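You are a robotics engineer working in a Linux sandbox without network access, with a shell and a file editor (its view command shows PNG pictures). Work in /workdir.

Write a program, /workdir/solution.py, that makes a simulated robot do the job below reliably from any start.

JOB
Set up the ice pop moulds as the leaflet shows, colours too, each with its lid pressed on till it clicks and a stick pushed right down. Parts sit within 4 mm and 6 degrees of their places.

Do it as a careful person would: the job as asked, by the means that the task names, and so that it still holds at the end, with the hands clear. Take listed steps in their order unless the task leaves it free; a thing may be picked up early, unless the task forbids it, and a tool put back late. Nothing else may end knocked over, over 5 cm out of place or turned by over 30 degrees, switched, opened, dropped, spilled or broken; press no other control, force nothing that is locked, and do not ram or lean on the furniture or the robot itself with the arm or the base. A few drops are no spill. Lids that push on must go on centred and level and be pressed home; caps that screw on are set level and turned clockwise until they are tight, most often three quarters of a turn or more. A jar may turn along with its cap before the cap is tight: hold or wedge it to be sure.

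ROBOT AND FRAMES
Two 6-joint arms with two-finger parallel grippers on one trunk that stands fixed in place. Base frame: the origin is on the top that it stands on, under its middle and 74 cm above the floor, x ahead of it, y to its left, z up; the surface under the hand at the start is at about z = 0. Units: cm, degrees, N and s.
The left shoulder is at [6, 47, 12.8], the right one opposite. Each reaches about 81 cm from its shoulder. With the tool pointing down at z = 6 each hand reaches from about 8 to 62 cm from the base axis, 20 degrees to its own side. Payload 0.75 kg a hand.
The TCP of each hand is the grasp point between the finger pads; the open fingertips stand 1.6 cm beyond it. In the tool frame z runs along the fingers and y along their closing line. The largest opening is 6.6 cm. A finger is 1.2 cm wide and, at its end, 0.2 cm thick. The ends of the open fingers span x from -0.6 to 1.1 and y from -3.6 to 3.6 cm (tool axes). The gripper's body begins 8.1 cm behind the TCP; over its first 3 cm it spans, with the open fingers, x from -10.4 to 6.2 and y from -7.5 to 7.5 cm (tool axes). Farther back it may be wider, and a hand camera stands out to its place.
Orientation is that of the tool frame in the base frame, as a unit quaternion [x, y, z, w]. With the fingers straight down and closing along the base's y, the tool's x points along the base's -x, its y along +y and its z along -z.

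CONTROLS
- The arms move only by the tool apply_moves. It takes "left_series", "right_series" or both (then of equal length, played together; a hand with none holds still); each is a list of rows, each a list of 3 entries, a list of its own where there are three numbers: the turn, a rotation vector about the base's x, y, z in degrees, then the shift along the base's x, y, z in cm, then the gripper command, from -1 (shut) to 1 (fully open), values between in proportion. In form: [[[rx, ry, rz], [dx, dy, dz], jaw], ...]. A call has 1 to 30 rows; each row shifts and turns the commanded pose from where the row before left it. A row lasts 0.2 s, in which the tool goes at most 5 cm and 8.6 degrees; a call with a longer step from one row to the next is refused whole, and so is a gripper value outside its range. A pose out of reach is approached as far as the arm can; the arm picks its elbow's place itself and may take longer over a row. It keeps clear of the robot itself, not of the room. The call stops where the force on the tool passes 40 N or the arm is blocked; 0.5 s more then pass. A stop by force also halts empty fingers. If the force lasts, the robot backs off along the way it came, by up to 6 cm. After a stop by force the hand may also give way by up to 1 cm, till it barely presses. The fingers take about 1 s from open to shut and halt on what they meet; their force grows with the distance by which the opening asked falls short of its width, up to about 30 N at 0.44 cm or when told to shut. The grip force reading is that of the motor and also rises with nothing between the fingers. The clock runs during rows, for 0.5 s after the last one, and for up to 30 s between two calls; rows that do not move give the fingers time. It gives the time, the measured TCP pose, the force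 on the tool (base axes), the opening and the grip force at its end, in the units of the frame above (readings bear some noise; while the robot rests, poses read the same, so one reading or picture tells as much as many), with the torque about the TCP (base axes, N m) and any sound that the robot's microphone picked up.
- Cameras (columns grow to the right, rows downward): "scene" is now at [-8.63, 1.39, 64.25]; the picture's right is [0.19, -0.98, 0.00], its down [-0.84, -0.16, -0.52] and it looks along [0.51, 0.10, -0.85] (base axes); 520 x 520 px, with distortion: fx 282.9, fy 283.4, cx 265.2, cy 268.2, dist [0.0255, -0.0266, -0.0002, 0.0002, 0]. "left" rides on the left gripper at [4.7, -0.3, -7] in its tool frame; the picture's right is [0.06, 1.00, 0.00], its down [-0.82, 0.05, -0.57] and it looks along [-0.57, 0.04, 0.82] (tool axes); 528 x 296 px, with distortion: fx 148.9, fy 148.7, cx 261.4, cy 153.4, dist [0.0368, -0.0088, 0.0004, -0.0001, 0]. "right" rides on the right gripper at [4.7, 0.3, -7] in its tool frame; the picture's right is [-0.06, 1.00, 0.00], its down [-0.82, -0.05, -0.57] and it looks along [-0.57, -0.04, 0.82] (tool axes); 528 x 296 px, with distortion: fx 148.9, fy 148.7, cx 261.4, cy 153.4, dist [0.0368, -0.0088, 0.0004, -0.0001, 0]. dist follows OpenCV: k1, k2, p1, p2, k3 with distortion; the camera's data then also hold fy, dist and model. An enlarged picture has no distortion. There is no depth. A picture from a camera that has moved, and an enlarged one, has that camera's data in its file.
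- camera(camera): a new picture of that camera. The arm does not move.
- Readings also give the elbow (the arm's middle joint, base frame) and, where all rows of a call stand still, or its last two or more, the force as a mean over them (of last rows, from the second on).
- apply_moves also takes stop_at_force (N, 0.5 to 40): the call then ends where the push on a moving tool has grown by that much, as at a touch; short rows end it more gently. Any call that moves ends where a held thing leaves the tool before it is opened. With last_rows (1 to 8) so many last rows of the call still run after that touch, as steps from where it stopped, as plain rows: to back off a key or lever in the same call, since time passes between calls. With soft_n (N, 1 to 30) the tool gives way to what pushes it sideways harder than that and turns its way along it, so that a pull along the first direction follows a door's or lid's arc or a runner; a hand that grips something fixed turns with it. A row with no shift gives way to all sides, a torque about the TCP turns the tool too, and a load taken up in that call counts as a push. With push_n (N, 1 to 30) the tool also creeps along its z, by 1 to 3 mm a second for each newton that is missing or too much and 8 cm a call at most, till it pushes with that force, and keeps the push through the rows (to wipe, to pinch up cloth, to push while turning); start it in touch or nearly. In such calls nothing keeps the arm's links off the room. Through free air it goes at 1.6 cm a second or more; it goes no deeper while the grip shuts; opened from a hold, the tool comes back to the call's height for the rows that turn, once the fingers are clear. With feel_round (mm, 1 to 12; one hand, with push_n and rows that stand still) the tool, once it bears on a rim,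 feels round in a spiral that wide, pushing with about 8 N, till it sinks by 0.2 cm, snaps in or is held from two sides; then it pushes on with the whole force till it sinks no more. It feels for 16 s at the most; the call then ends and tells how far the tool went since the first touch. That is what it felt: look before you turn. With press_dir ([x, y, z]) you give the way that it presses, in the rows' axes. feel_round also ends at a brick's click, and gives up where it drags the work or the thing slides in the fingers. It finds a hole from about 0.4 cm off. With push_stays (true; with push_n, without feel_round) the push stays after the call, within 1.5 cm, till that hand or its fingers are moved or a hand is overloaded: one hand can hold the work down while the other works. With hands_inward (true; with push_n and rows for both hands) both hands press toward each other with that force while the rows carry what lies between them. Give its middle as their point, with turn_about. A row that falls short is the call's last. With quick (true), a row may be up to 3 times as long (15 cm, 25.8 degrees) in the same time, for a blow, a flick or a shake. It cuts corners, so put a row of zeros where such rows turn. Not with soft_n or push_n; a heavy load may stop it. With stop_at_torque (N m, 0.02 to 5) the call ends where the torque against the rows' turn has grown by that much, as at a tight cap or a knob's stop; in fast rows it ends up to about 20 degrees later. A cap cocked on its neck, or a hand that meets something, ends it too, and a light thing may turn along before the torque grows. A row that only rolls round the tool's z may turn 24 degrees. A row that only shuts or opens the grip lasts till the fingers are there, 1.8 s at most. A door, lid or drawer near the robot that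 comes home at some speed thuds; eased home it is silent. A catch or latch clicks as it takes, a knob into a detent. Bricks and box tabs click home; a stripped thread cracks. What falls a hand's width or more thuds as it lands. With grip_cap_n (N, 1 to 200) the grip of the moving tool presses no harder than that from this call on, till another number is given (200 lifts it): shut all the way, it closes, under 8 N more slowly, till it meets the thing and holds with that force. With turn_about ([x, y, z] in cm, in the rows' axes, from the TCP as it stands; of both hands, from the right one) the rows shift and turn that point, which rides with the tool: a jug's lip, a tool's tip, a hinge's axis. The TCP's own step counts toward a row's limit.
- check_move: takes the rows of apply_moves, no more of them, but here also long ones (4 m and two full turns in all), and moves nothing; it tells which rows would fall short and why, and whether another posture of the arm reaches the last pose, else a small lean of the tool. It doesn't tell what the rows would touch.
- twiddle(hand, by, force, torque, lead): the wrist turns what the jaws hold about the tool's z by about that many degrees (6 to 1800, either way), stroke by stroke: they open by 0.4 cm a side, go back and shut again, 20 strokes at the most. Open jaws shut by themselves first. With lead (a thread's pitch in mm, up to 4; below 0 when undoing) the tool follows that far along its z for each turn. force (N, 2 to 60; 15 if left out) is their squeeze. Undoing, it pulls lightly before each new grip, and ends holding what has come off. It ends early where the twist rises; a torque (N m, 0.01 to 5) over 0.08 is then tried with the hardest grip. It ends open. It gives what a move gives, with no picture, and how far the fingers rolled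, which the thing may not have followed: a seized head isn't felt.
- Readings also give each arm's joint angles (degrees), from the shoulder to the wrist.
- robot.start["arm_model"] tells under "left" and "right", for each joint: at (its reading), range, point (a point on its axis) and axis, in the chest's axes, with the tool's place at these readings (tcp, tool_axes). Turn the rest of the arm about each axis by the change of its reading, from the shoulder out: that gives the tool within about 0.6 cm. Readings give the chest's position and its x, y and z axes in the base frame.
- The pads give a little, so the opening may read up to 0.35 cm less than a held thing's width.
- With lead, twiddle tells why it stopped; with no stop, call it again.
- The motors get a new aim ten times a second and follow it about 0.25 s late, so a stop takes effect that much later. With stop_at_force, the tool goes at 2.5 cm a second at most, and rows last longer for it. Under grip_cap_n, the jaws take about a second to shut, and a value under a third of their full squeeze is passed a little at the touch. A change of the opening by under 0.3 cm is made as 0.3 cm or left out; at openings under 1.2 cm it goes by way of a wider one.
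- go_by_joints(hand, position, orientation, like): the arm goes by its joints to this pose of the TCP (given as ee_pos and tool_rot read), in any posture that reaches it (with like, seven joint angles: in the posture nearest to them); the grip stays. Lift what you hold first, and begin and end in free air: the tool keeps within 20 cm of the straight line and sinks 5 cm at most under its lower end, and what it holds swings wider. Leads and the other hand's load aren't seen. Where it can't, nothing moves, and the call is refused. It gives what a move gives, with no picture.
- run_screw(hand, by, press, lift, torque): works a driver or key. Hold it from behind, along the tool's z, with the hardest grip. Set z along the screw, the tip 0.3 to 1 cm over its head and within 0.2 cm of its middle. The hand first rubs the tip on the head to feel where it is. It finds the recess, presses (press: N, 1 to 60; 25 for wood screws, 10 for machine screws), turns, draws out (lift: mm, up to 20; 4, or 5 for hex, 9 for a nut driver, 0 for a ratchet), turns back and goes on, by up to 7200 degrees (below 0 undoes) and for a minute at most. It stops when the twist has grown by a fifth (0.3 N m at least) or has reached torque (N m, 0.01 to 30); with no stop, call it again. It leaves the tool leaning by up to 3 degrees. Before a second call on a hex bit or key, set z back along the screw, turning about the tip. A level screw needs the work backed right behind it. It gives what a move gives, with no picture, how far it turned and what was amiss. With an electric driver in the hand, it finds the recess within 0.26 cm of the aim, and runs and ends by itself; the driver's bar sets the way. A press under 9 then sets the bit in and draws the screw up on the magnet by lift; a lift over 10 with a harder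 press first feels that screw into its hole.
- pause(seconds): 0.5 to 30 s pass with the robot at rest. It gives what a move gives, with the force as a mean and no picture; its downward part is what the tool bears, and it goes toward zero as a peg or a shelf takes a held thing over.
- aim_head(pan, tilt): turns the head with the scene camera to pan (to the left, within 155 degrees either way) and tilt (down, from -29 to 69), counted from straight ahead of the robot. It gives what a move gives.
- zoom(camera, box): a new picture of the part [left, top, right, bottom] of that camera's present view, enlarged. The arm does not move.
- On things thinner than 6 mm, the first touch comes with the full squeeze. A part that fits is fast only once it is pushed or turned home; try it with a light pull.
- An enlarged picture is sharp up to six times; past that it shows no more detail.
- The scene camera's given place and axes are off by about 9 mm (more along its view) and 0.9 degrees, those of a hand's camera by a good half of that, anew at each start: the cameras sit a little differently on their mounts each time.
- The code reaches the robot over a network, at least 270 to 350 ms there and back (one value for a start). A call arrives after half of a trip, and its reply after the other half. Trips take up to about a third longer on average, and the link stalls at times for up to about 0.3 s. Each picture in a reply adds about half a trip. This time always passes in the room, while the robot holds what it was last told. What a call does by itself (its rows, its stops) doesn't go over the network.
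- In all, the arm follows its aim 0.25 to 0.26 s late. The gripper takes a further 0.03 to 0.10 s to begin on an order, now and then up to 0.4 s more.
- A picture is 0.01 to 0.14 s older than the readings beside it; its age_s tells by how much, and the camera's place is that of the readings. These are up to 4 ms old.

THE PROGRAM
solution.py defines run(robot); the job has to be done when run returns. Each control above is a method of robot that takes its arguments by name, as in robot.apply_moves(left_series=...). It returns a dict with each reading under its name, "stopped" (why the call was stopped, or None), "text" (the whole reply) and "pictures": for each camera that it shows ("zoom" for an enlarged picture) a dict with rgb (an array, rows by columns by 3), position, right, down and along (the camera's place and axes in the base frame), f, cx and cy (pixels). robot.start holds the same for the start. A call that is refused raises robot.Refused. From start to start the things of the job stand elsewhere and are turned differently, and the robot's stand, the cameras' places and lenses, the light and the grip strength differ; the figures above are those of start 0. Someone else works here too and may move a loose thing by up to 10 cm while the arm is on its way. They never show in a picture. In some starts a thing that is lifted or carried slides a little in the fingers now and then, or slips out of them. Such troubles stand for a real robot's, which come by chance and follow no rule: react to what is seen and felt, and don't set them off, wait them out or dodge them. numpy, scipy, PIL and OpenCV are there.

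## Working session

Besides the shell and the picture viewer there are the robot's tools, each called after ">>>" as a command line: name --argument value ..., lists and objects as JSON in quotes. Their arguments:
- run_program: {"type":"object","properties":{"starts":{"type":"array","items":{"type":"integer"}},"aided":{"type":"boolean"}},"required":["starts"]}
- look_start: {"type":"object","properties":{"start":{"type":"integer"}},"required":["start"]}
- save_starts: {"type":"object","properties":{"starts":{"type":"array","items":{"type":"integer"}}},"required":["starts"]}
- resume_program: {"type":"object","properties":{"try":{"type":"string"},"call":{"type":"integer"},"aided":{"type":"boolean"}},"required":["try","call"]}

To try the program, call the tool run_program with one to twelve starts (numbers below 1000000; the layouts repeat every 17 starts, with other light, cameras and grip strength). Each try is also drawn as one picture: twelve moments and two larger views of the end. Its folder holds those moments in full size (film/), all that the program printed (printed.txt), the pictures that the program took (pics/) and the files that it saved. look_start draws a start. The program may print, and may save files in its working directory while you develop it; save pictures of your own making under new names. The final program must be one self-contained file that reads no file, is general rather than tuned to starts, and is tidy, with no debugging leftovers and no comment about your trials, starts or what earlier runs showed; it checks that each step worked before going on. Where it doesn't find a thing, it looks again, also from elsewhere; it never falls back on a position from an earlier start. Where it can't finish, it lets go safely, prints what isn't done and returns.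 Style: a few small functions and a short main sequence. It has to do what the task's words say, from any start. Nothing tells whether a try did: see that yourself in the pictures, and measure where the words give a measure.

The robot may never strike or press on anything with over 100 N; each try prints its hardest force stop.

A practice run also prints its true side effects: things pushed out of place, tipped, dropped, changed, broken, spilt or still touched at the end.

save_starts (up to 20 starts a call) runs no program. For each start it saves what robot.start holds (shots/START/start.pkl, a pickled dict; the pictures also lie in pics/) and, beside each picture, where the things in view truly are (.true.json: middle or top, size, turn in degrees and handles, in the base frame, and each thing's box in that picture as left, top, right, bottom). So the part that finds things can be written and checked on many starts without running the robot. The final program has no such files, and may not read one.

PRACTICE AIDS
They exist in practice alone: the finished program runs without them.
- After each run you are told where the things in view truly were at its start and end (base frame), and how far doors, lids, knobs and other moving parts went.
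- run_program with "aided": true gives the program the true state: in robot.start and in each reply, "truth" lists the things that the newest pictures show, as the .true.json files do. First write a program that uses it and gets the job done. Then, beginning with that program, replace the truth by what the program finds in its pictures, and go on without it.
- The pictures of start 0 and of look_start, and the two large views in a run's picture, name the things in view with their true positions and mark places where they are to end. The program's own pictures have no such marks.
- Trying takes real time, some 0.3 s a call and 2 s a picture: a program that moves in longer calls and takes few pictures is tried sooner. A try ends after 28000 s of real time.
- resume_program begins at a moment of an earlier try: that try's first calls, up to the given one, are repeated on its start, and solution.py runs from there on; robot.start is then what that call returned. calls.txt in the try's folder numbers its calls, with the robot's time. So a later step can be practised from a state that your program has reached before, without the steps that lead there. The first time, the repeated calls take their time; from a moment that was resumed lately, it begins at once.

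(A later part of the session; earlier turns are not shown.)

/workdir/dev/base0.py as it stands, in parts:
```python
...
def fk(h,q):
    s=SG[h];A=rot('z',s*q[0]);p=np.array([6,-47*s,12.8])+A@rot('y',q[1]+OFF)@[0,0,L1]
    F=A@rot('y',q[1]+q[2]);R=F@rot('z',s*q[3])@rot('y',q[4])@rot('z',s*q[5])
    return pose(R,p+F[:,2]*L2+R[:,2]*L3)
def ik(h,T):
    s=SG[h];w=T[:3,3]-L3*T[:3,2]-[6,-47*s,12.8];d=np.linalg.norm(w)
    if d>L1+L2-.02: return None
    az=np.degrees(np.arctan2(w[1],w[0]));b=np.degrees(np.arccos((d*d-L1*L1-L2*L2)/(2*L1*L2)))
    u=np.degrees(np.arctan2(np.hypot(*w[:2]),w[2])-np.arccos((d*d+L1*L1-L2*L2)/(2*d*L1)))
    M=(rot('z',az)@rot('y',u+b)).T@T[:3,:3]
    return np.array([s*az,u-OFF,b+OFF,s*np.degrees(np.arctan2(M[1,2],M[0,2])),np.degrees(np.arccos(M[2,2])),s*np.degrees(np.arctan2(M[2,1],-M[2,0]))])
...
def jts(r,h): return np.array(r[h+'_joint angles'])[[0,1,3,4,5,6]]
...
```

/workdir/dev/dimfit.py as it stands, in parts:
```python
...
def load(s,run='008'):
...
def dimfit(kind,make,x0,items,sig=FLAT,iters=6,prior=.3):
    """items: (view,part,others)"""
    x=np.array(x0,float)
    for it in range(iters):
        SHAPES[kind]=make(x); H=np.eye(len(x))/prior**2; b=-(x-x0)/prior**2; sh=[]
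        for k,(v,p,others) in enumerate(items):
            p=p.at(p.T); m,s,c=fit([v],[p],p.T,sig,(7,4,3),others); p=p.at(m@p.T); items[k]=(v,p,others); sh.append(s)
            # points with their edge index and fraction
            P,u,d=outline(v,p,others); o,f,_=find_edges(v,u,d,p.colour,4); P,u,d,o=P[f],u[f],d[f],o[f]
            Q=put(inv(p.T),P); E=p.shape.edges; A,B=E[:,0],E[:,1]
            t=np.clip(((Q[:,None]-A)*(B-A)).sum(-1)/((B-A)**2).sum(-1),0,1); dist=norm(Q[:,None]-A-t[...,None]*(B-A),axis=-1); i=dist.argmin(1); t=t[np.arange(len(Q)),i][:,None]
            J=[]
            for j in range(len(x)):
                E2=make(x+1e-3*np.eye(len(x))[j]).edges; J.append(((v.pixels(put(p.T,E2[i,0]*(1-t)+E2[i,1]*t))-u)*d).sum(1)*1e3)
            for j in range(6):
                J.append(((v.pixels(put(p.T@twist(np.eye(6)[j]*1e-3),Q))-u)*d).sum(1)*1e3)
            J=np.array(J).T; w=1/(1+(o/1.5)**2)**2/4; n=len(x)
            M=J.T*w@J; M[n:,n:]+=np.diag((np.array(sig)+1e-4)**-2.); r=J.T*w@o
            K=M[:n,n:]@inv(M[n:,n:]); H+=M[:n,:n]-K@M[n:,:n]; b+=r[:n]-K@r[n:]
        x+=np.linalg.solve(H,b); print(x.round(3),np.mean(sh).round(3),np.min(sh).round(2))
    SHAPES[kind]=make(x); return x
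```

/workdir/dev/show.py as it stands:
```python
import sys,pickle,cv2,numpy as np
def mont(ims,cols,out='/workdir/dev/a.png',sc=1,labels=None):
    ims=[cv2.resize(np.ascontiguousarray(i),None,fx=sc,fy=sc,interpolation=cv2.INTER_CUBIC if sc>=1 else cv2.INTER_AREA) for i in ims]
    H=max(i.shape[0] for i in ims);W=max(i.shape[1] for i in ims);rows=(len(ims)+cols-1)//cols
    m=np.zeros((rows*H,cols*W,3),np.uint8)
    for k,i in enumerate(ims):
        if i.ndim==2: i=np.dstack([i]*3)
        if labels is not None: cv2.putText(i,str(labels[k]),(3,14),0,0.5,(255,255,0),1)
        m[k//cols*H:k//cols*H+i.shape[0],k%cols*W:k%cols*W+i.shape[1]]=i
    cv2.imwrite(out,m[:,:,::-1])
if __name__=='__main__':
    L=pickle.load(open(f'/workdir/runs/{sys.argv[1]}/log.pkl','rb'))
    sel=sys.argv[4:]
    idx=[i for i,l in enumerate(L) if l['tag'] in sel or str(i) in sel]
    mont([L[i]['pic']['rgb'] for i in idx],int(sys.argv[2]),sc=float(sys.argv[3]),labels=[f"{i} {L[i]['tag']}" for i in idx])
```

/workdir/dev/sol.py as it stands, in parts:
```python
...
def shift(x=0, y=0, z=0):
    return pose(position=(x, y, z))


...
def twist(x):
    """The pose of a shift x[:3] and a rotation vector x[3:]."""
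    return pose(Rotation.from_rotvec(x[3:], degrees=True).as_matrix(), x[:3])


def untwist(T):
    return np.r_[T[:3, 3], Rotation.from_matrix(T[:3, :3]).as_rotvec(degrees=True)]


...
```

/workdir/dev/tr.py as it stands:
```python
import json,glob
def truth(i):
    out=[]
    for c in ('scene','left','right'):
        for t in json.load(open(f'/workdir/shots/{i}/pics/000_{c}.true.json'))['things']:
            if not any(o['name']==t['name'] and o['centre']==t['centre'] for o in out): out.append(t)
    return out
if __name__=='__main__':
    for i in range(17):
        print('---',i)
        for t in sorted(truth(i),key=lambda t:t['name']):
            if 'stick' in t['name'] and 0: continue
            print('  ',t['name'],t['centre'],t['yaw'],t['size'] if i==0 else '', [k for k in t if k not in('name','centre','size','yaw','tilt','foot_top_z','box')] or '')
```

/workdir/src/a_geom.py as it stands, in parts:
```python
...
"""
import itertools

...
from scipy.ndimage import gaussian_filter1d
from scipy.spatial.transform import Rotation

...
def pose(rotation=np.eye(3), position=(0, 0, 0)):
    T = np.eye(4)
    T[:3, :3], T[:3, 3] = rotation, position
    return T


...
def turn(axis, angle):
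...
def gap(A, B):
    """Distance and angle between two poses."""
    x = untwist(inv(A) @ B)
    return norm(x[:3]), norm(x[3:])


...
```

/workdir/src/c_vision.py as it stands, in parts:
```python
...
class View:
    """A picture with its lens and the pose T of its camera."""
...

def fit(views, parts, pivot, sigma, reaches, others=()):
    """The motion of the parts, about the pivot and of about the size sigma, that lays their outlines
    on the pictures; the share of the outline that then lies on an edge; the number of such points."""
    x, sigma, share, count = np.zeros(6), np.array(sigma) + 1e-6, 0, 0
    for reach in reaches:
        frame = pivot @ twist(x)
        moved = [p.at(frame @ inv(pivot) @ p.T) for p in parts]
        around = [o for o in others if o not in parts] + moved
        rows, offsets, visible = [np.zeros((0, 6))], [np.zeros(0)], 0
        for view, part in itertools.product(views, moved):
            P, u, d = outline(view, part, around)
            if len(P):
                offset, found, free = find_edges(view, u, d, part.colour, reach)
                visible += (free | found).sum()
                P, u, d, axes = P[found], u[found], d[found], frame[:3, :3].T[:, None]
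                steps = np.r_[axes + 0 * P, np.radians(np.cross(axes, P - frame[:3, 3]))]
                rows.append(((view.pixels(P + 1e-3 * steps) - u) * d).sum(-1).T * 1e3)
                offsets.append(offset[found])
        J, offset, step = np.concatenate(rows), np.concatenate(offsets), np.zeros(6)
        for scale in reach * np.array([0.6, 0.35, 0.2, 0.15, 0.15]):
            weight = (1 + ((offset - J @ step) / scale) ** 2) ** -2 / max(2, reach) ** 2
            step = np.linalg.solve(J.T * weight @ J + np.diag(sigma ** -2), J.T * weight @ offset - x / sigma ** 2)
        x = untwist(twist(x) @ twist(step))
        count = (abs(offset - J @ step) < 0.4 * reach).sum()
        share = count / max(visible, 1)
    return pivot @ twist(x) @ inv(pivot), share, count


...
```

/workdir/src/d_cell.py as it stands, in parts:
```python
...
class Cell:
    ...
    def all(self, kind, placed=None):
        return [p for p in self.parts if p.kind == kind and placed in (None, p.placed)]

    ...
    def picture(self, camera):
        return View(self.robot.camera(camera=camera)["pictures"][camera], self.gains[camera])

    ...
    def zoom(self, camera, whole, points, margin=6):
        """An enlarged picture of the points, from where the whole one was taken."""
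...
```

View /workdir/dev/a.png

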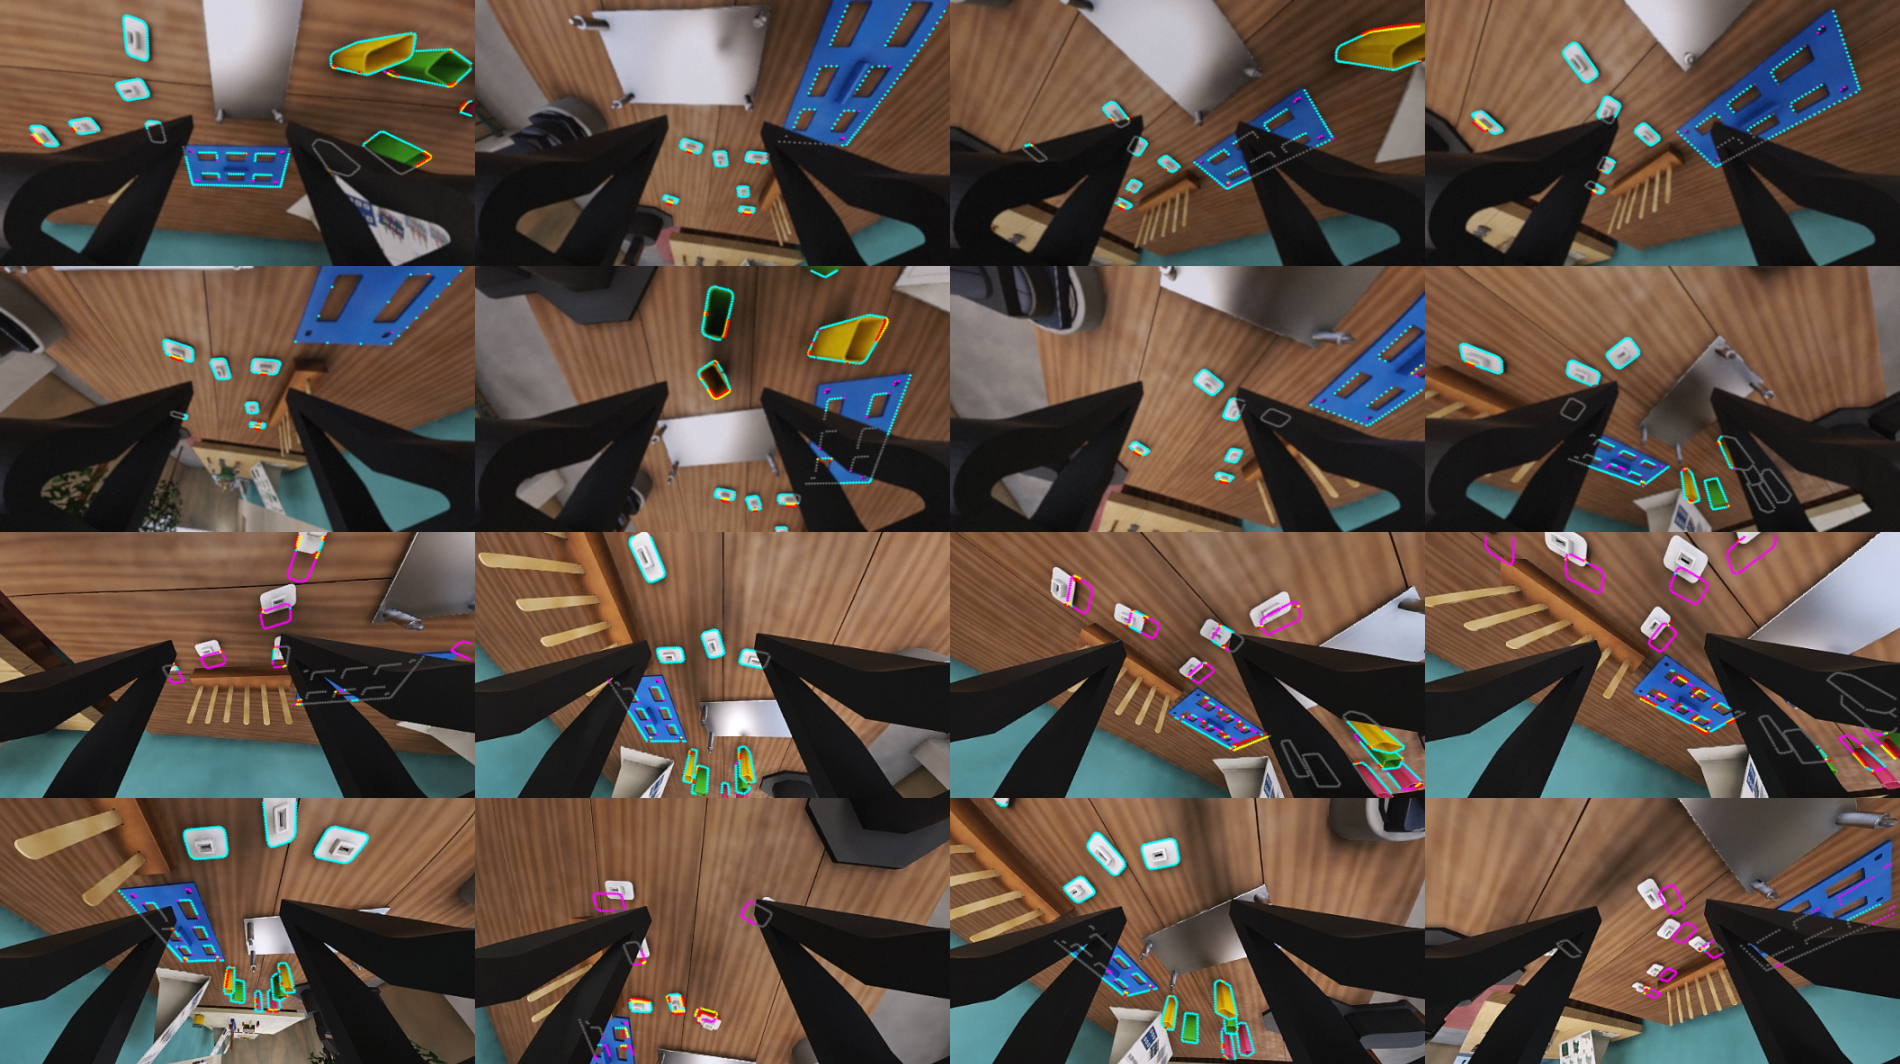

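```bash
cd /workdir/dev; cat > s7.py <<'E'
from dimfit import *
from base0 import fk,ik,read,jts
from scipy.optimize import least_squares
D=pickle.load(open('cal.pkl','rb'))
def jac(h,q):
    T=fk(h,q); return np.array([np.r_[(fk(h,q+1e-3*e)[:3,3]-T[:3,3]),untwist(fk(h,q+1e-3*e)@inv(T))[3:]]*1e3 for e in np.eye(6)]).T
for s in (0,6,13,15):
  for mode in ('off','off+sag'):
    rows={h:[r for r in D[s,h] if r['sh']>.75 and r['c']>140] for h in ('left','right')}
    def res(x):
        W=twist(x[:6]); out=[]
        for k,h in enumerate(rows):
            y=x[6+16*k:22+16*k]
            for r in rows[h]:
                q=ik(h,r['R']); a=np.radians([q[1]+11.3,q[1]+q[2]]); wz=r['R'][:3,2]; hor=norm(wz[:2])*np.sign(90-(q[1]+q[2]+q[4]-90))
                sag=np.array([0,y[12]*(np.sin(a[0])+.6*np.sin(a[1])),y[13]*np.sin(a[1]),0,y[14]*hor,0])*(mode!='off')
                C=W@fk(h,q+y[:6]+sag)@twist(y[6:12])@r['M']; e=untwist(inv(C)@r['cam']); out.append(e/[.1,.1,.1,.2,.2,.2])
        pr=np.r_[[1,1,.3,.3,.3,1],np.tile([3]*6+[1]*3+[1]*3+[2]*4,2)]
        return np.r_[np.ravel(out),x/pr]
    o=least_squares(res,np.zeros(38),loss='soft_l1'); x=o.x; e=o.fun[:-38].reshape(-1,6)*[.1,.1,.1,.2,.2,.2]
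    print(s,mode,len(e),'rms',np.sqrt((e**2).mean(0)),'W',x[:6])
    for k in range(2): y=x[6+16*k:22+16*k]; print('    dq',y[:6],'mount',y[6:12],'sag',y[12:15])
E
python3 s7.py
```

```text
0 off 30 rms [0.09 0.12 0.06 0.26 0.13 0.07] W [-0.25  0.4  -0.1  -0.03  0.46 -0.87]
    dq [-1.11 -0.3   0.02  0.06  3.9  -2.43] mount [-0.21 -0.18 -0.45  0.19  0.2   0.21] sag [-0. -0.  0.]
    dq [ 1.49 -0.16 -0.18 -0.86 -0.74  0.93] mount [ 0.47 -0.57 -0.44  0.24 -0.07  0.1 ] sag [0. 0. 0.]
0 off+sag 30 rms [0.09 0.12 0.06 0.25 0.14 0.07] W [-0.27  0.41 -0.09 -0.03  0.43 -0.85]
    dq [-1.14 -0.09 -0.03  0.07  3.83 -2.48] mount [-0.21 -0.17 -0.48  0.18  0.21  0.22] sag [-0.14  0.06 -0.27]
    dq [ 1.45 -0.1  -0.13 -0.84 -0.76  0.91] mount [ 0.47 -0.57 -0.44  0.24 -0.06  0.1 ] sag [-0.04 -0.03  0.03]
6 off 31 rms [0.13 0.07 0.09 0.1  0.14 0.09] W [-0.83 -0.1  -0.47  0.06 -0.06 -0.36]
    dq [ 0.86  0.52 -0.63 -1.99  1.75  4.27] mount [ 1.14  0.48 -0.64 -0.17 -0.3  -0.29] sag [-0.  0. -0.]
    dq [ 0.49  0.37 -0.52 -1.4   1.7  -1.31] mount [-0.42 -0.2   0.3   0.12 -0.07 -0.14] sag [0. 0. 0.]
6 off+sag 31 rms [0.12 0.07 0.08 0.1  0.14 0.1 ] W [-0.86 -0.12 -0.4   0.06 -0.11 -0.36]
    dq [ 0.79  0.85 -0.57 -1.93  1.69  4.2 ] mount [ 1.15  0.49 -0.6  -0.19 -0.31 -0.28] sag [-0.23 -0.06 -0.01]
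    dq [ 0.42  0.72 -0.49 -1.35  1.58 -1.37] mount [-0.41 -0.2   0.29  0.13 -0.07 -0.14] sag [-0.24  0.02 -0.12]
13 off 32 rms [0.09 0.12 0.08 0.23 0.21 0.15] W [ 0.98 -0.66  0.13 -0.1   0.45 -0.2 ]
    dq [-0.44 -0.36 -0.23 -0.5   4.14  2.03] mount [ 0.19  0.26 -0.25 -0.09 -0.02 -0.19] sag [-0. -0. -0.]
    dq [-0.4  -0.37  0.6   1.09  1.46  0.78] mount [ 0.75 -0.08 -0.53 -0.43  0.03  0.08] sag [0. 0. 0.]
13 off+sag 32 rms [0.1  0.12 0.07 0.24 0.19 0.13] W [ 1.02 -0.59  0.08  0.03  0.52 -0.12]
    dq [-0.34 -0.34 -0.48 -0.49  4.12  2.05] mount [ 0.19  0.25 -0.23 -0.09 -0.04 -0.19] sag [-0.06  0.15  0.12]
    dq [-0.31 -1.08  0.95  0.95  1.63  0.96] mount [ 0.74 -0.09 -0.56 -0.43  0.05  0.1 ] sag [ 0.5  -0.26 -0.31]
15 off 21 rms [0.07 0.06 0.07 0.13 0.12 0.07] W [ 0.57  1.61  0.02  0.02 -0.47  0.08]
    dq [-1.55  0.    0.45  4.34 -0.2  -0.54] mount [ 0.16 -0.28  0.37  0.21  0.31  0.06] sag [-0. -0.  0.]
    dq [ 1.96  1.16 -0.31 -5.95 -0.81  1.62] mount [-1.05  0.33  0.95 -0.2   0.34  0.16] sag [0. 0. 0.]
15 off+sag 21 rms [0.07 0.06 0.07 0.14 0.12 0.07] W [ 0.55  1.62  0.04  0.03 -0.49  0.06]
    dq [-1.58  0.12  0.39  4.36 -0.22 -0.57] mount [ 0.16 -0.28  0.38  0.21  0.31  0.06] sag [-0.07  0.04  0.06]
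    dq [ 1.93  1.34 -0.13 -5.91 -0.84  1.57] mount [-1.04  0.33  0.94 -0.2   0.35  0.16] sag [-0.12 -0.19 -0.03]
```

```bash
cd /workdir/dev; cat > s8.py <<'E'
from dimfit import *
from base0 import fk,ik,read,jts
D=pickle.load(open('cal.pkl','rb'))
for s in (0,6,15):
  for h in ('left','right'):
    rows=D[s,h]; qc=np.array([ik(h,r['cmd']) for r in rows]); qr=np.array([ik(h,r['R']) for r in rows]); dq=np.diff(qc,axis=0,prepend=[[60,0,85,0,95,60]])
    print(s,h)
    if s==0 or (s==15 and h=='right'):
      for i in range(len(rows)): print(qc[i].round(),''.join('+' if x>1 else '-' if x<-1 else '0' for x in dq[i]),qc[i]-qr[i],np.array(rows[i]['f']))
    e=qc-qr
    print('  mean+',np.array([e[dq[:,j]>1.5,j].mean() for j in range(6)]),'sd',np.array([e[dq[:,j]>1.5,j].std() for j in range(6)]))
    print('  mean-',np.array([e[dq[:,j]<-1.5,j].mean() for j in range(6)]),'sd',np.array([e[dq[:,j]<-1.5,j].std() for j in range(6)]))
E
python3 s8.py
```

```text
0 left
[56. 13. 82. -0. 85. 56.] -+-0-- [-0.22  1.15 -1.07  0.06 -0.18 -0.34] [-1.   3.1 -0.5]
[56. 13. 82. -0. 85. 11.] 00000- [ 0.2   0.63 -0.59 -1.02 -0.34  0.11] [-2.1  1.4  0.3]
[ 56.  13.  82.   0.  85. -34.] 00000- [ 0.31  0.    0.22 -1.19 -1.64  0.23] [-2.1  2.4 -0.8]
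[ 56.  13.  82.   0.  85. -74.] 00000- [ 0.36 -0.51  0.92 -1.01 -2.67  0.11] [-2.1  3.6 -1.5]
[56. 13. 82. -0. 85. 11.] 00000+ [ 0.41 -0.64  0.47 -0.97 -0.7   0.77] [ 1.8 -3.5  0.4]
[56. 15. 84. -6. 56. 13.] 0++--+ [ 0.94  0.62 -0.24 -1.75 -0.38  1.68] [0.3 0.5 1.7]
[54. 34. 51. -0. 95.  9.] -+-++- [ 0.15  0.57 -1.09 -1.03 -0.06  0.09] [-4.6  5.5 -1.4]
[ 61.  25.  69. -18.  77.  64.] +-+--+ [ 0.35 -0.34 -1.06 -0.29  0.62  0.55] [ 3.6 -4.9  0.7]
[ 50.  21.  74.  14.  70. -44.] --++-- [ 0.31 -1.81  1.39 -1.12 -2.34  0.24] [ 2.3 -4.7 -0.1]
[ 45. -16. 118.  -0.  78.  25.] --+-++ [ 0.43  0.46  0.69 -0.9  -0.82  1.34] [ 1.8 -2.3  1.1]
[ 53.  -9. 113. -11.  87. -45.] ++--+- [ 1.33  0.18  0.48 -1.31 -1.89  0.73] [-0.9  2.2 -1.6]
[ 35. -21. 124.  14.  71. -69.] --++-- [ 0.61 -0.74  1.61 -0.57 -2.86  0.28] [ 2.1 -1.7  1.3]
[73. 27. 62. -0. 90.  3.] ++--++ [ 0.68  0.7  -1.11 -1.41 -0.09  0.56] [-1.6  4.7 -1.4]
[73. 27. 62. -0. 90. 73.] 00000+ [ 0.19  0.36 -1.01  0.33  0.75  0.42] [ 1.2 -3.4  1.3]
[ 73.  27.  62.  -0.  90. 113.] 00000+ [-0.13  0.42 -0.87  1.1  -0.31 -0.1 ] [-1.4  4.3 -2.1]
[74. 10. 92. -2. 53.  5.] 0-+--- [ 0.28 -0.51 -0.04 -1.66 -0.54  0.76] [ 0.6 -4.   0.7]
  mean+ [ 0.79  0.64  0.39 -0.91 -0.71  0.75] sd [0.4  0.31 0.94 0.24 0.74 0.55]
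  mean- [ 0.26 -0.59 -0.7  -1.22 -0.95  0.24] sd [0.28 0.73 0.68 0.5  1.23 0.32]
0 right
[56. 13. 82. -0. 85. 56.] -+-0-- [-0.3   0.59 -0.49  0.45 -0.35 -0.56] [-2.4 -2.  -0.8]
[56. 13. 82. -0. 85. 11.] 00000- [ 0.12  0.23 -0.21 -0.57 -0.06 -0.05] [-1.  -0.5 -0.8]
[ 56.  13.  82.   0.  85. -34.] 00000- [ 0.44 -0.3   0.64 -1.35 -1.38  0.38] [-3.  -3.6 -1.3]
[ 56.  13.  82.   0.  85. -74.] 00000- [ 0.45 -0.87  1.45 -1.22 -2.3   0.07] [-1.3 -0.2  0. ]
[56. 13. 82. -0. 85. 11.] 00000+ [ 0.48 -0.78  0.17 -0.59 -0.1   0.56] [2.3 3.3 0.7]
[56. 15. 84. -6. 56. 13.] 0++--+ [ 0.61  0.24  0.34 -1.11 -0.78  1.24] [ 0.4 -1.3  0.7]
[54. 34. 51. -0. 95.  9.] -+-++- [ 0.09  0.1  -0.43 -0.6   0.02 -0.3 ] [-3.3 -4.9 -1.6]
[ 61.  25.  69. -18.  77.  64.] +-+--+ [ 0.03 -1.04 -0.1   0.11  0.1   0.52] [2.4 5.1 1.1]
[ 50.  21.  74.  14.  70. -44.] --++-- [ 0.26 -1.52  0.65 -0.98 -1.04 -0.04] [3.9 4.4 1.1]
[ 45. -16. 118.  -0.  78.  25.] --+-++ [ 0.03 -0.08  0.73 -0.35 -0.14  0.49] [1.4 1.6 0.5]
[ 53.  -9. 113. -11.  87. -45.] ++--+- [ 1.08  0.06  0.69 -1.2  -1.45  0.6 ] [-1.8 -2.2 -1.2]
[ 35. -21. 124.  14.  71. -69.] --++-- [ 0.62 -0.93  1.53 -0.55 -2.33  0.3 ] [1.6 1.9 1.3]
[73. 27. 62. -0. 90.  3.] ++--++ [ 0.46  0.49 -0.93 -1.1   0.13  0.92] [-1.4 -5.3 -1.7]
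[73. 27. 62. -0. 90. 73.] 00000+ [ 0.05  0.27 -0.52  0.57 -0.06  0.4 ] [-0.9 -5.6 -1.5]
[ 73.  27.  62.  -0.  90. 113.] 00000+ [-0.31 -0.49  0.69  1.31 -1.32 -0.05] [-1.8 -5.3 -1.1]
[74. 10. 92. -2. 53.  5.] 0-+--- [ 0.44 -0.89  0.09 -1.13 -0.24  0.6 ] [ 0.4  5.1 -0.3]
  mean+ [ 0.52  0.3   0.54 -0.71 -0.36  0.58] sd [0.43 0.21 0.53 0.19 0.64 0.38]
  mean- [ 0.14 -0.89 -0.29 -0.8  -0.77  0.11] sd [0.3  0.47 0.6  0.5  0.79 0.38]
6 left
  mean+ [ 0.59  0.4   0.31 -0.77  0.07  0.53] sd [0.47 0.08 0.57 0.48 0.68 0.42]
  mean- [ 0.1  -0.92 -0.75 -0.55 -0.35  0.2 ] sd [0.52 0.5  0.59 0.55 0.85 0.34]
6 right
  mean+ [ 0.79  0.69  0.63 -1.   -1.03  1.06] sd [0.52 0.39 0.87 0.34 0.84 0.55]
  mean- [ 0.38 -0.64 -0.26 -1.29 -1.3   0.48] sd [0.24 0.63 0.82 0.57 1.26 0.38]
15 left
  mean+ [ 0.65  0.45  0.48 -0.75 -0.52  0.67] sd [0.39 0.37 0.67 0.31 0.87 0.47]
  mean- [ 0.14 -0.74 -0.68 -1.09 -0.87  0.09] sd [0.33 0.51 0.76 0.5  0.99 0.46]
15 right
[56. 13. 82. -0. 85. 56.] -+-0-- [-0.68 -0.33  0.16  1.09 -1.45 -0.65] [-3.1 -2.9 -0.6]
[56. 13. 82. -0. 85. 11.] 00000- [-0.58 -0.44  0.13  0.93 -0.16 -0.74] [1.4 2.8 0.1]
[ 56.  13.  82.   0.  85. -34.] 00000- [-0.33 -0.44 -0.09  0.41  0.21 -0.69] [1.8 2.5 1. ]
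[ 56.  13.  82.   0.  85. -74.] 00000- [ 0.09 -0.32 -0.32 -0.51  0.2   0.08] [-0.2  1.6 -0.1]
[56. 13. 82. -0. 85. 11.] 00000+ [ 0.07 -0.36 -0.42  0.75 -0.39 -0.08] [-1.2 -2.1 -1.3]
[56. 15. 84. -6. 56. 13.] 0++--+ [ 0.11  0.08  0.27  1.15 -0.75 -0.7 ] [0.1 0.1 1.6]
[54. 34. 51. -0. 95.  9.] -+-++- [-0.55 -0.01 -0.83  0.97  0.23 -0.55] [-3.  -5.5 -1.4]
[ 61.  25.  69. -18.  77.  64.] +-+--+ [ 0.02 -2.07  1.04  0.95 -1.42  0.3 ] [ 3.8  4.8 -0.2]
[ 50.  21.  74.  14.  70. -44.] --++-- [-0.14 -0.98 -0.66  0.14  0.77 -0.22] [4.4 4.8 0. ]
[ 45. -16. 118.  -0.  78.  25.] --+-++ [-0.83 -0.25  0.63  0.9  -0.73 -0.17] [1.8 2.  0. ]
[ 53.  -9. 113. -11.  87. -45.] ++--+- [ 0.85  0.64 -0.45 -0.38 -0.18  0.26] [-1.7 -1.8 -2. ]
[ 35. -21. 124.  14.  71. -69.] --++-- [ 0.36 -0.07  0.54  0.1  -0.7  -0.16] [2.8 1.7 1. ]
[73. 27. 62. -0. 90.  3.] ++--++ [ 0.02  0.16 -0.89  0.4   0.13  0.23] [-1.3 -5.7 -2.5]
[73. 27. 62. -0. 90. 73.] 00000+ [-0.1  -0.89  0.79  1.06 -1.86  0.15] [-1.6 -5.3 -2.1]
[ 73.  27.  62.  -0.  90. 113.] 00000+ [-0.16 -1.48  1.89  0.67 -2.74  0.24] [-0.6 -2.7  0.3]
[74. 10. 92. -2. 53.  5.] 0-+--- [ 0.15 -0.96 -0.07  1.24 -0.2  -1.55] [ 1.3  4.2 -0.9]
  mean+ [ 0.29  0.11  0.29  0.4  -0.14 -0.01] sd [0.39 0.31 0.54 0.4  0.37 0.33]
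  mean- [-0.37 -0.87 -0.5   0.71 -0.63 -0.47] sd [0.43 0.71 0.42 0.55 0.76 0.51]
```

```bash
cd /workdir/dev; cat > s9.py <<'E'
from dimfit import *
from base0 import fk,ik,read,jts
from scipy.optimize import least_squares
D=pickle.load(open('cal.pkl','rb'))
for s in (0,6,13,15):
  for h in ('left','right'):
    rows=D[s,h]; qr=np.array([ik(h,r['R']) for r in rows])
    def model(x):
        qc=np.array([ik(h,shift(*x[:3])@r['cmd']@twist(np.r_[0,0,0,x[3:6]])) for r in rows]); dq=np.diff(qr,axis=0,prepend=[[60,0,85,0,95,60]])
        ok=abs(dq)>1.5; a=np.radians(np.c_[qr[:,1]+11.3,qr[:,1]+qr[:,2],qr[:,1]+qr[:,2]+qr[:,4]])
        g=np.zeros_like(qr); g[:,1]=x[12]*(np.sin(a[:,0])+.6*np.sin(a[:,1])); g[:,2]=x[13]*np.sin(a[:,1]); g[:,4]=x[14]*np.sin(a[:,2])
        return (qc-qr-np.sign(dq)*x[6:12]-g),ok
    def res(x):
        e,ok=model(x); return np.r_[e[ok]/.1,x/2]
    x=least_squares(res,np.zeros(15),loss='soft_l1').x; e,ok=model(x)
    print(s,h,'off',x[:6],'d',x[6:12],'g',x[12:],'rms',np.array([np.sqrt((e[ok[:,j],j]**2).mean()) for j in range(6)]))
for s in range(17):
    st=pickle.load(open(f'/workdir/shots/{s}/start.pkl','rb'))
    print(s,[np.abs(fk(h,jts(st,h))[:3,3]-st[h+'_ee_pos']).max().round(2) for h in('left','right')],jts(st,'left'),jts(st,'right'),st['chest position'],st['head pan, tilt'],st['pictures']['scene']['position'])
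print(st['arm_model']['left']); print(st['left_ee_pos'],st['left_tool_rot'],st['pictures']['left']['position'],st['pictures']['left']['right']); print(list(st))
E
python3 s9.py
```

```text
0 left off [-0.1   0.25  0.93  1.14 -0.57 -0.12] d [0.36 0.67 0.42 0.21 0.18 0.4 ] g [-1.07 -0.36  0.07] rms [0.09 0.21 0.17 0.15 0.13 0.12]
0 right off [-0.   -0.02  0.82 -0.76 -0.83  0.02] d [0.22 0.65 0.38 0.21 0.21 0.43] g [-1.   -0.35  0.24] rms [0.06 0.17 0.24 0.17 0.29 0.14]
6 left off [ 0.05  0.09  0.75  0.58 -1.14 -0.04] d [0.27 0.68 0.48 0.25 0.16 0.48] g [-1.2  -0.31 -0.12] rms [0.07 0.11 0.15 0.11 0.15 0.15]
6 right off [-0.11 -0.15  1.16 -1.25 -0.74 -0.18] d [0.27 0.74 0.46 0.17 0.2  0.48] g [-1.06 -0.45 -0.03] rms [0.23 0.18 0.22 0.15 0.14 0.21]
13 left off [-0.14  0.44  1.07  1.15 -0.68  0.01] d [0.19 0.87 0.55 0.39 0.31 0.47] g [-1.2  -0.03 -0.5 ] rms [0.12 0.46 0.41 0.19 0.2  0.14]
13 right off [-0.14 -0.21  0.6  -0.65 -0.77 -0.03] d [0.12 0.82 0.52 0.2  0.23 0.53] g [-1.23 -0.02 -0.18] rms [0.23 0.25 0.23 0.18 0.24 0.19]
15 left off [-0.09  0.15  0.88  0.99 -0.72 -0.08] d [0.32 0.72 0.51 0.24 0.28 0.47] g [-1.04 -0.41  0.26] rms [0.1  0.3  0.23 0.18 0.15 0.17]
15 right off [-0.   -0.17  0.7   0.76 -0.83 -0.02] d [0.32 0.66 0.37 0.17 0.07 0.41] g [-1.3  -0.23 -0.35] rms [0.11 0.2  0.1  0.19 0.18 0.16]
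0 [np.float64(0.05), np.float64(0.06)] [ 61.   22.7  51.    0.  107.6  60.7] [41.8 11.6 78.1  0.1 91.4 41.4] [-0.01, 0.0, 12.79] [10.7, 58.5] [-8.63  1.39 64.25]
1 [np.float64(0.06), np.float64(0.05)] [53.8 25.6 57.1  0.1 98.6 53.3] [42.  12.3 77.1  0.  91.9 41.7] [0.01, -0.01, 12.82] [7.7, 58.0] [-8.5   1.02 64.3 ]
2 [np.float64(0.03), np.float64(0.05)] [51.7 15.7 72.4  0.1 93.3 51.4] [49.9  5.7 76.6  0.1 98.9 49.6] [0.01, 0.0, 12.8] [3.8, 63.2] [-9.15  0.46 63.66]
3 [np.float64(0.07), np.float64(0.05)] [ 56.4  42.7  27.8   0.1 110.9  55.8] [ 49.4   1.   78.8   0.1 101.3  49.1] [-0.0, -0.0, 12.81] [4.9, 54.3] [-8.    0.69 64.82]
4 [np.float64(0.02), np.float64(0.05)] [ 54.9  31.6  47.2   0.  102.5  54.3] [50.3  7.8 73.8  0.  99.6 50. ] [0.01, 0.03, 12.8] [6.8, 53.4] [-7.92  0.96 64.94]
5 [np.float64(0.04), np.float64(0.05)] [ 54.4  29.4  51.2   0.  100.8  54. ] [ 49.1   0.1  72.5   0.1 108.6  48.9] [0.0, -0.02, 12.81] [3.1, 58.5] [-8.51  0.41 64.24]
6 [np.float64(0.05), np.float64(0.06)] [25.6  6.3 85.2  0.  89.8 25.5] [ 55.1  35.5  35.2   0.1 110.5  54.6] [0.01, -0.01, 12.8] [20.1, 57.3] [-8.81  2.64 64.4 ]
7 [np.float64(0.07), np.float64(0.07)] [ 56.7  48.9  15.7   0.1 116.8  56.3] [22.6 -8.  94.4  0.  94.7 22.5] [-0.01, -0.0, 12.79] [-2.9, 58.9] [-8.56 -0.38 64.2 ]
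8 [np.float64(0.05), np.float64(0.06)] [ 53.2  25.8  47.9   0.2 107.5  52.8] [24.3  4.1 82.5 -0.1 94.6 24.1] [0.01, 0.0, 12.81] [8.5, 60.0] [-8.78  1.08 64.05]
9 [np.float64(0.03), np.float64(0.05)] [52.  16.5 71.   0.  93.7 51.6] [51.4 13.1 76.   0.1 92.2 51. ] [-0.0, 0.01, 12.79] [17.8, 54.2] [-8.34  2.45 64.83]
10 [np.float64(0.04), np.float64(0.05)] [51.5 15.  68.5  0.  97.8 51.2] [50.9 10.6 79.5  0.1 91.1 50.4] [0.0, 0.01, 12.81] [3.6, 53.3] [-7.75  0.52 64.79]
11 [np.float64(0.05), np.float64(0.05)] [ 64.7  49.6  14.3   0.  117.4  64.2] [ 0.3 -3.8 98.3 -0.1 86.7  0.2] [-0.0, -0.0, 12.81] [-0.3, 54.5] [-7.99 -0.04 64.79]
12 [np.float64(0.08), np.float64(0.03)] [ 53.1  25.1  49.2   0.  107.1  52.7] [ 37.9  -2.6  80.6   0.  103.2  37.7] [-0.01, -0.01, 12.8] [-5.6, 58.6] [-8.55 -0.73 64.23]
13 [np.float64(0.05), np.float64(0.09)] [ 63.3  44.   15.7   0.  119.6  62.7] [38.7  0.2 82.3  0.  98.6 38.4] [0.02, 0.02, 12.79] [2.5, 63.6] [-9.2   0.29 63.61]
14 [np.float64(0.05), np.float64(0.05)] [ 54.8  31.5  47.5   0.1 102.4  54.4] [ 37.8  -3.1  80.    0.  104.2  37.6] [0.01, 0.01, 12.81] [3.4, 50.2] [-7.52  0.51 65.4 ]
15 [np.float64(0.06), np.float64(0.06)] [51.6 15.4 66.5  0.1 99.3 51.2] [-39.3   1.8  93.5  -0.1  86.2 -39.2] [-0.0, -0.0, 12.81] [14.6, 62.2] [-9.22  1.77 63.78]
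16 [np.float64(0.08), np.float64(0.04)] [ 64.7  49.5  14.5   0.1 117.4  64.2] [ 35.8 -11.7  80.2   0.  112.5  35.6] [-0.0, 0.01, 12.82] [-20.1, 59.2] [-9.04 -2.55 64.15]
{'at': [64.66, 49.48, 0.0, 14.45, 0.08, 117.39, 64.21], 'range': [[-175.0, 175.0], [-104.0, 70.0], [0.0, 0.0], [2.0, 178.0], [-175.0, 175.0], [-105.0, 126.0], [-175.0, 175.0]], 'point': [[6.0, 47.0, -4.8], [6.0, 47.0, 0.0], [6.0, 47.0, 0.0], [17.42, 22.89, 14.97], [25.11, 6.65, 23.75], [28.95, -1.46, 28.15], [28.83, -1.25, 17.68]], 'axis': [[0.0, 0.0, -1.0], [0.9038, 0.428, 0.0], [0.0, 0.0, 0.0], [0.9038, 0.428, 0.0], [-0.3845, 0.8119, -0.4394], [0.9041, 0.4274, -0.0013], [0.0111, -0.0204, 0.9997]], 'slides': [False, False, False, False, False, False, False], 'tcp': [28.74, -1.06, 8.18], 'tool_axes': [[-0.9999, 0.0076, 0.0105], [0.0078, 0.9998, 0.0203], [-0.0103, 0.0204, -0.9997]]}
[28.74, -1.06, 20.99] [0.004, 1.0, 0.011, -0.005] [24.01 -1.49 27.94] [-0.05  1.    0.02]
['stopped', 'text', 'time', 'left_ee_pos', 'left_tool_rot', 'left_force', 'left_torque', 'left_grip_width', 'left_grip_force', 'left_joint angles', 'left_elbow', 'right_ee_pos', 'right_tool_rot', 'right_force', 'right_torque', 'right_grip_width', 'right_grip_force', 'right_joint angles', 'right_elbow', 'chest position', 'chest axes', 'head pan, tilt', 'pictures', 'arm_model']
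```

```bash
cd /workdir; git init -q 2>/dev/null; cat > src/e_arm.py <<'E'
# ---------------------------------------------------------------- the arms

UPPER, BEND, FORE, HAND = 30.594, 11.31, 30.0, 19.97
LIMITS = np.array([[-172, -100, 5, -172, 12, -172], [172, 68, 172, 172, 124, 172]])
FRICTION = np.array([0.27, 0.62, 0.4, 0.2, 0.18, 0.42])
ERRORS = np.array([2, 0.7, 0.7, 4, 4, 4] + [0.7] * 3 + [0.35] * 3 + [1.2, 1.2, 0.3, 0.15, 0.15, 1])
PARKED = np.array([160, -25, 110, 0, 95, 60])


class Trouble(Exception):
    """A step did not work."""


def sag(q):
    """How far the aim has to lie off the joint angles to bear the arm's weight."""
    upper, fore = np.sin(np.radians([q[1] + BEND, q[1] + q[2]]))
    return np.array([0, -1.1 * (upper + 0.6 * fore), -0.35 * fore, 0, 0, 0])


def between(a, b, step):
    return list(np.linspace(a, b, int(abs(b - a).max() / step) + 2)[1:])


class Arm:
    """Joint angles q are meant as read; errors holds what the joints, the camera and the foot are off by."""

    def __init__(self, cell, name):
        self.cell, self.name, self.side = cell, name, 1 if name == "right" else -1
        self.shoulder = np.add(cell.readings["arm_model"][name]["point"][1], cell.readings["chest position"])
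        self.lens = View(cell.readings["pictures"][name], 1)
        self.mount = inv(self.read()) @ self.lens.T
        self.errors, self.play, self.opening = np.zeros(18), np.zeros(6), 6.6
        self.aim = self.q + sag(self.q)
        self.held = self.grip = None

    def reading(self, name):
        return np.array(self.cell.readings[f"{self.name}_{name}"])

    def read(self):
        return pose(Rotation.from_quat(self.reading("tool_rot")).as_matrix(), self.reading("ee_pos"))

    @property
    def q(self):
        return self.angles(self.read())

    def links(self, q):
        """The frames of the shoulder, elbow, wrist and tool of a faultless arm."""
        shoulder = shift(*self.shoulder) @ turn("z", self.side * q[0]) @ turn("y", q[1] + BEND)
        elbow = shoulder @ shift(z=UPPER) @ turn("y", q[2] - BEND)
        wrist = elbow @ shift(z=FORE) @ turn("z", self.side * q[3]) @ turn("y", q[4])
        return shoulder, elbow, wrist, wrist @ shift(z=HAND) @ turn("z", self.side * q[5])

    def angles(self, T):
        """The inverse of links; a pose beyond reach is drawn in toward the shoulder."""
        x, y, z = T[:3, 3] - HAND * T[:3, 2] - self.shoulder
        out = min(np.hypot(x, y), np.sqrt(max((UPPER + FORE - 0.01) ** 2 - z * z, 0)))
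        d2, waist = out * out + z * z, np.degrees(np.arctan2(y, x))
        elbow = np.arccos(np.clip((d2 - UPPER ** 2 - FORE ** 2) / (2 * UPPER * FORE), -1, 1))
        upper = np.arctan2(out, z) - np.arctan2(FORE * np.sin(elbow), UPPER + FORE * np.cos(elbow))
        upper, elbow = np.degrees([upper, elbow])
        M = inv(turn("z", waist) @ turn("y", upper + elbow)) @ T
        roll, pitch, spin = np.degrees([np.arctan2(M[1, 2], M[0, 2]), np.arccos(np.clip(M[2, 2], -1, 1)),
                                        np.arctan2(M[2, 1], -M[2, 0])])
        return np.array([self.side * waist, upper - BEND, elbow + BEND, self.side * roll, pitch, self.side * spin])

    def tool(self, q=None):
        """Where the tool truly is."""
        return twist(self.errors[12:]) @ self.links((self.q if q is None else q) + self.errors[:6])[3]

    def eye(self, q=None):
        return self.tool(q) @ self.mount @ twist(self.errors[6:12])

    def solve(self, T):
        return self.angles(inv(twist(self.errors[12:])) @ T) - self.errors[:6]

    def reaches(self, T):
        q = self.solve(T)
        return q[2] > BEND + 14 and (q > LIMITS[0]).all() and (q < LIMITS[1]).all()

    def rows(self, path):
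        """Rows for a path of joint angles, each joint's aim leading by its friction."""
        rows, last = [], self.aim - sag(self.aim) - self.play
        for q in path:
            self.play = np.clip(self.play + 10 * (q - last), -FRICTION, FRICTION)
            A, B = self.links(self.aim)[3], self.links(q + sag(q) + self.play)[3]
            spin, step = untwist(B @ inv(A))[3:], B[:3, 3] - A[:3, 3]
            n = int(max(norm(spin) / 8, norm(step) / 4.5)) + 1
            rows += [[list(spin / n), list(step / n), self.opening / 3.3 - 1]] * n
            last, self.aim = q, q + sag(q) + self.play
        return rows

    def play_rows(self, rows, **options):
        for i in range(0, len(rows), 30):
            self.cell.readings = self.cell.robot.apply_moves(**{self.name + "_series": rows[i:i + 30]}, **options)
            if self.cell.readings["stopped"]:
                break
        return self.cell.readings["stopped"]

    def follow(self, path, **options):
        """Moves along the joint angles through free air; tells why it stopped, if it did."""
        stopped = self.play_rows(self.rows(path), **options)
        self.aim = self.q + sag(self.q) + self.play
        if self.held:
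            self.held.T = self.tool() @ self.grip
        return stopped

    def line(self, T, step=1.0):
        """The joint angles along the straight way to T."""
        start = self.tool()
        x = untwist(inv(start) @ T)
        return [self.solve(start @ twist(x * s)) for s in between(0 * x[:1], np.ones(1), step / max(norm(x[:3]), norm(x[3:]) / 4, 1e-3))]

    def settle(self, T, within=0.05):
        """Makes up for what the soft joints fall short of T by."""
        for _ in range(4):
            distance, angle = gap(self.tool(), T)
            if distance < within and angle < 6 * within:
                break
            self.follow(self.line(T))

    def jaws(self, opening, **options):
        self.opening = min(opening, 6.6)
        self.play_rows([[[0, 0, 0], [0, 0, 0], self.opening / 3.3 - 1]], **options)
        return self.reading("grip_width")

    def look(self, points=None):
        """A picture from the hand, enlarged to the points if there are any."""
        self.lens.T = self.eye()
        view = self.cell.picture(self.name) if points is None else self.cell.zoom(self.name, self.lens, points)
        view.T = self.lens.T
        return view
E
python3 - <<'E'
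s=open('/workdir/src/c_vision.py').read()
s=s.replace('''    return pivot @ twist(x) @ inv(pivot), share, count''','''    return Fit(pivot @ twist(x) @ inv(pivot), share, count, inv(J.T * weight @ J + np.diag(sigma ** -2)))''')
s=s.replace('''def fit(views''','''Fit = collections.namedtuple("Fit", "motion share count spread")


def fit(views''')
s=s.replace('''the number of such points."""''','''the number of such points; the covariance."""''')
open('/workdir/src/c_vision.py','w').write(s)
s=open('/workdir/src/a_geom.py').read()
s=s.replace("import itertools","import collections\nimport itertools").replace("from scipy.spatial","from scipy.optimize import least_squares\nfrom scipy.spatial")
open('/workdir/src/a_geom.py','w').write(s)
E
sed -i 's/m,s,c=fit/m,s,c,_=fit/' dev/dimfit.py; python3 dev/show.py 008_start0 3 1 fing; grep -n "" runs/008_start0/calls.txt | head -12
```

```text
1:1 1.9 s apply_moves
2:2 3.5 s apply_moves
3:3 8.2 s apply_moves
4:4 12.9 s apply_moves
5:5 13.2 s camera
6:6 13.7 s zoom
7:7 14.3 s zoom
8:8 14.8 s zoom
9:9 15.3 s zoom
10:10 15.9 s zoom
11:11 16.4 s zoom
12:12 16.9 s zoom
```

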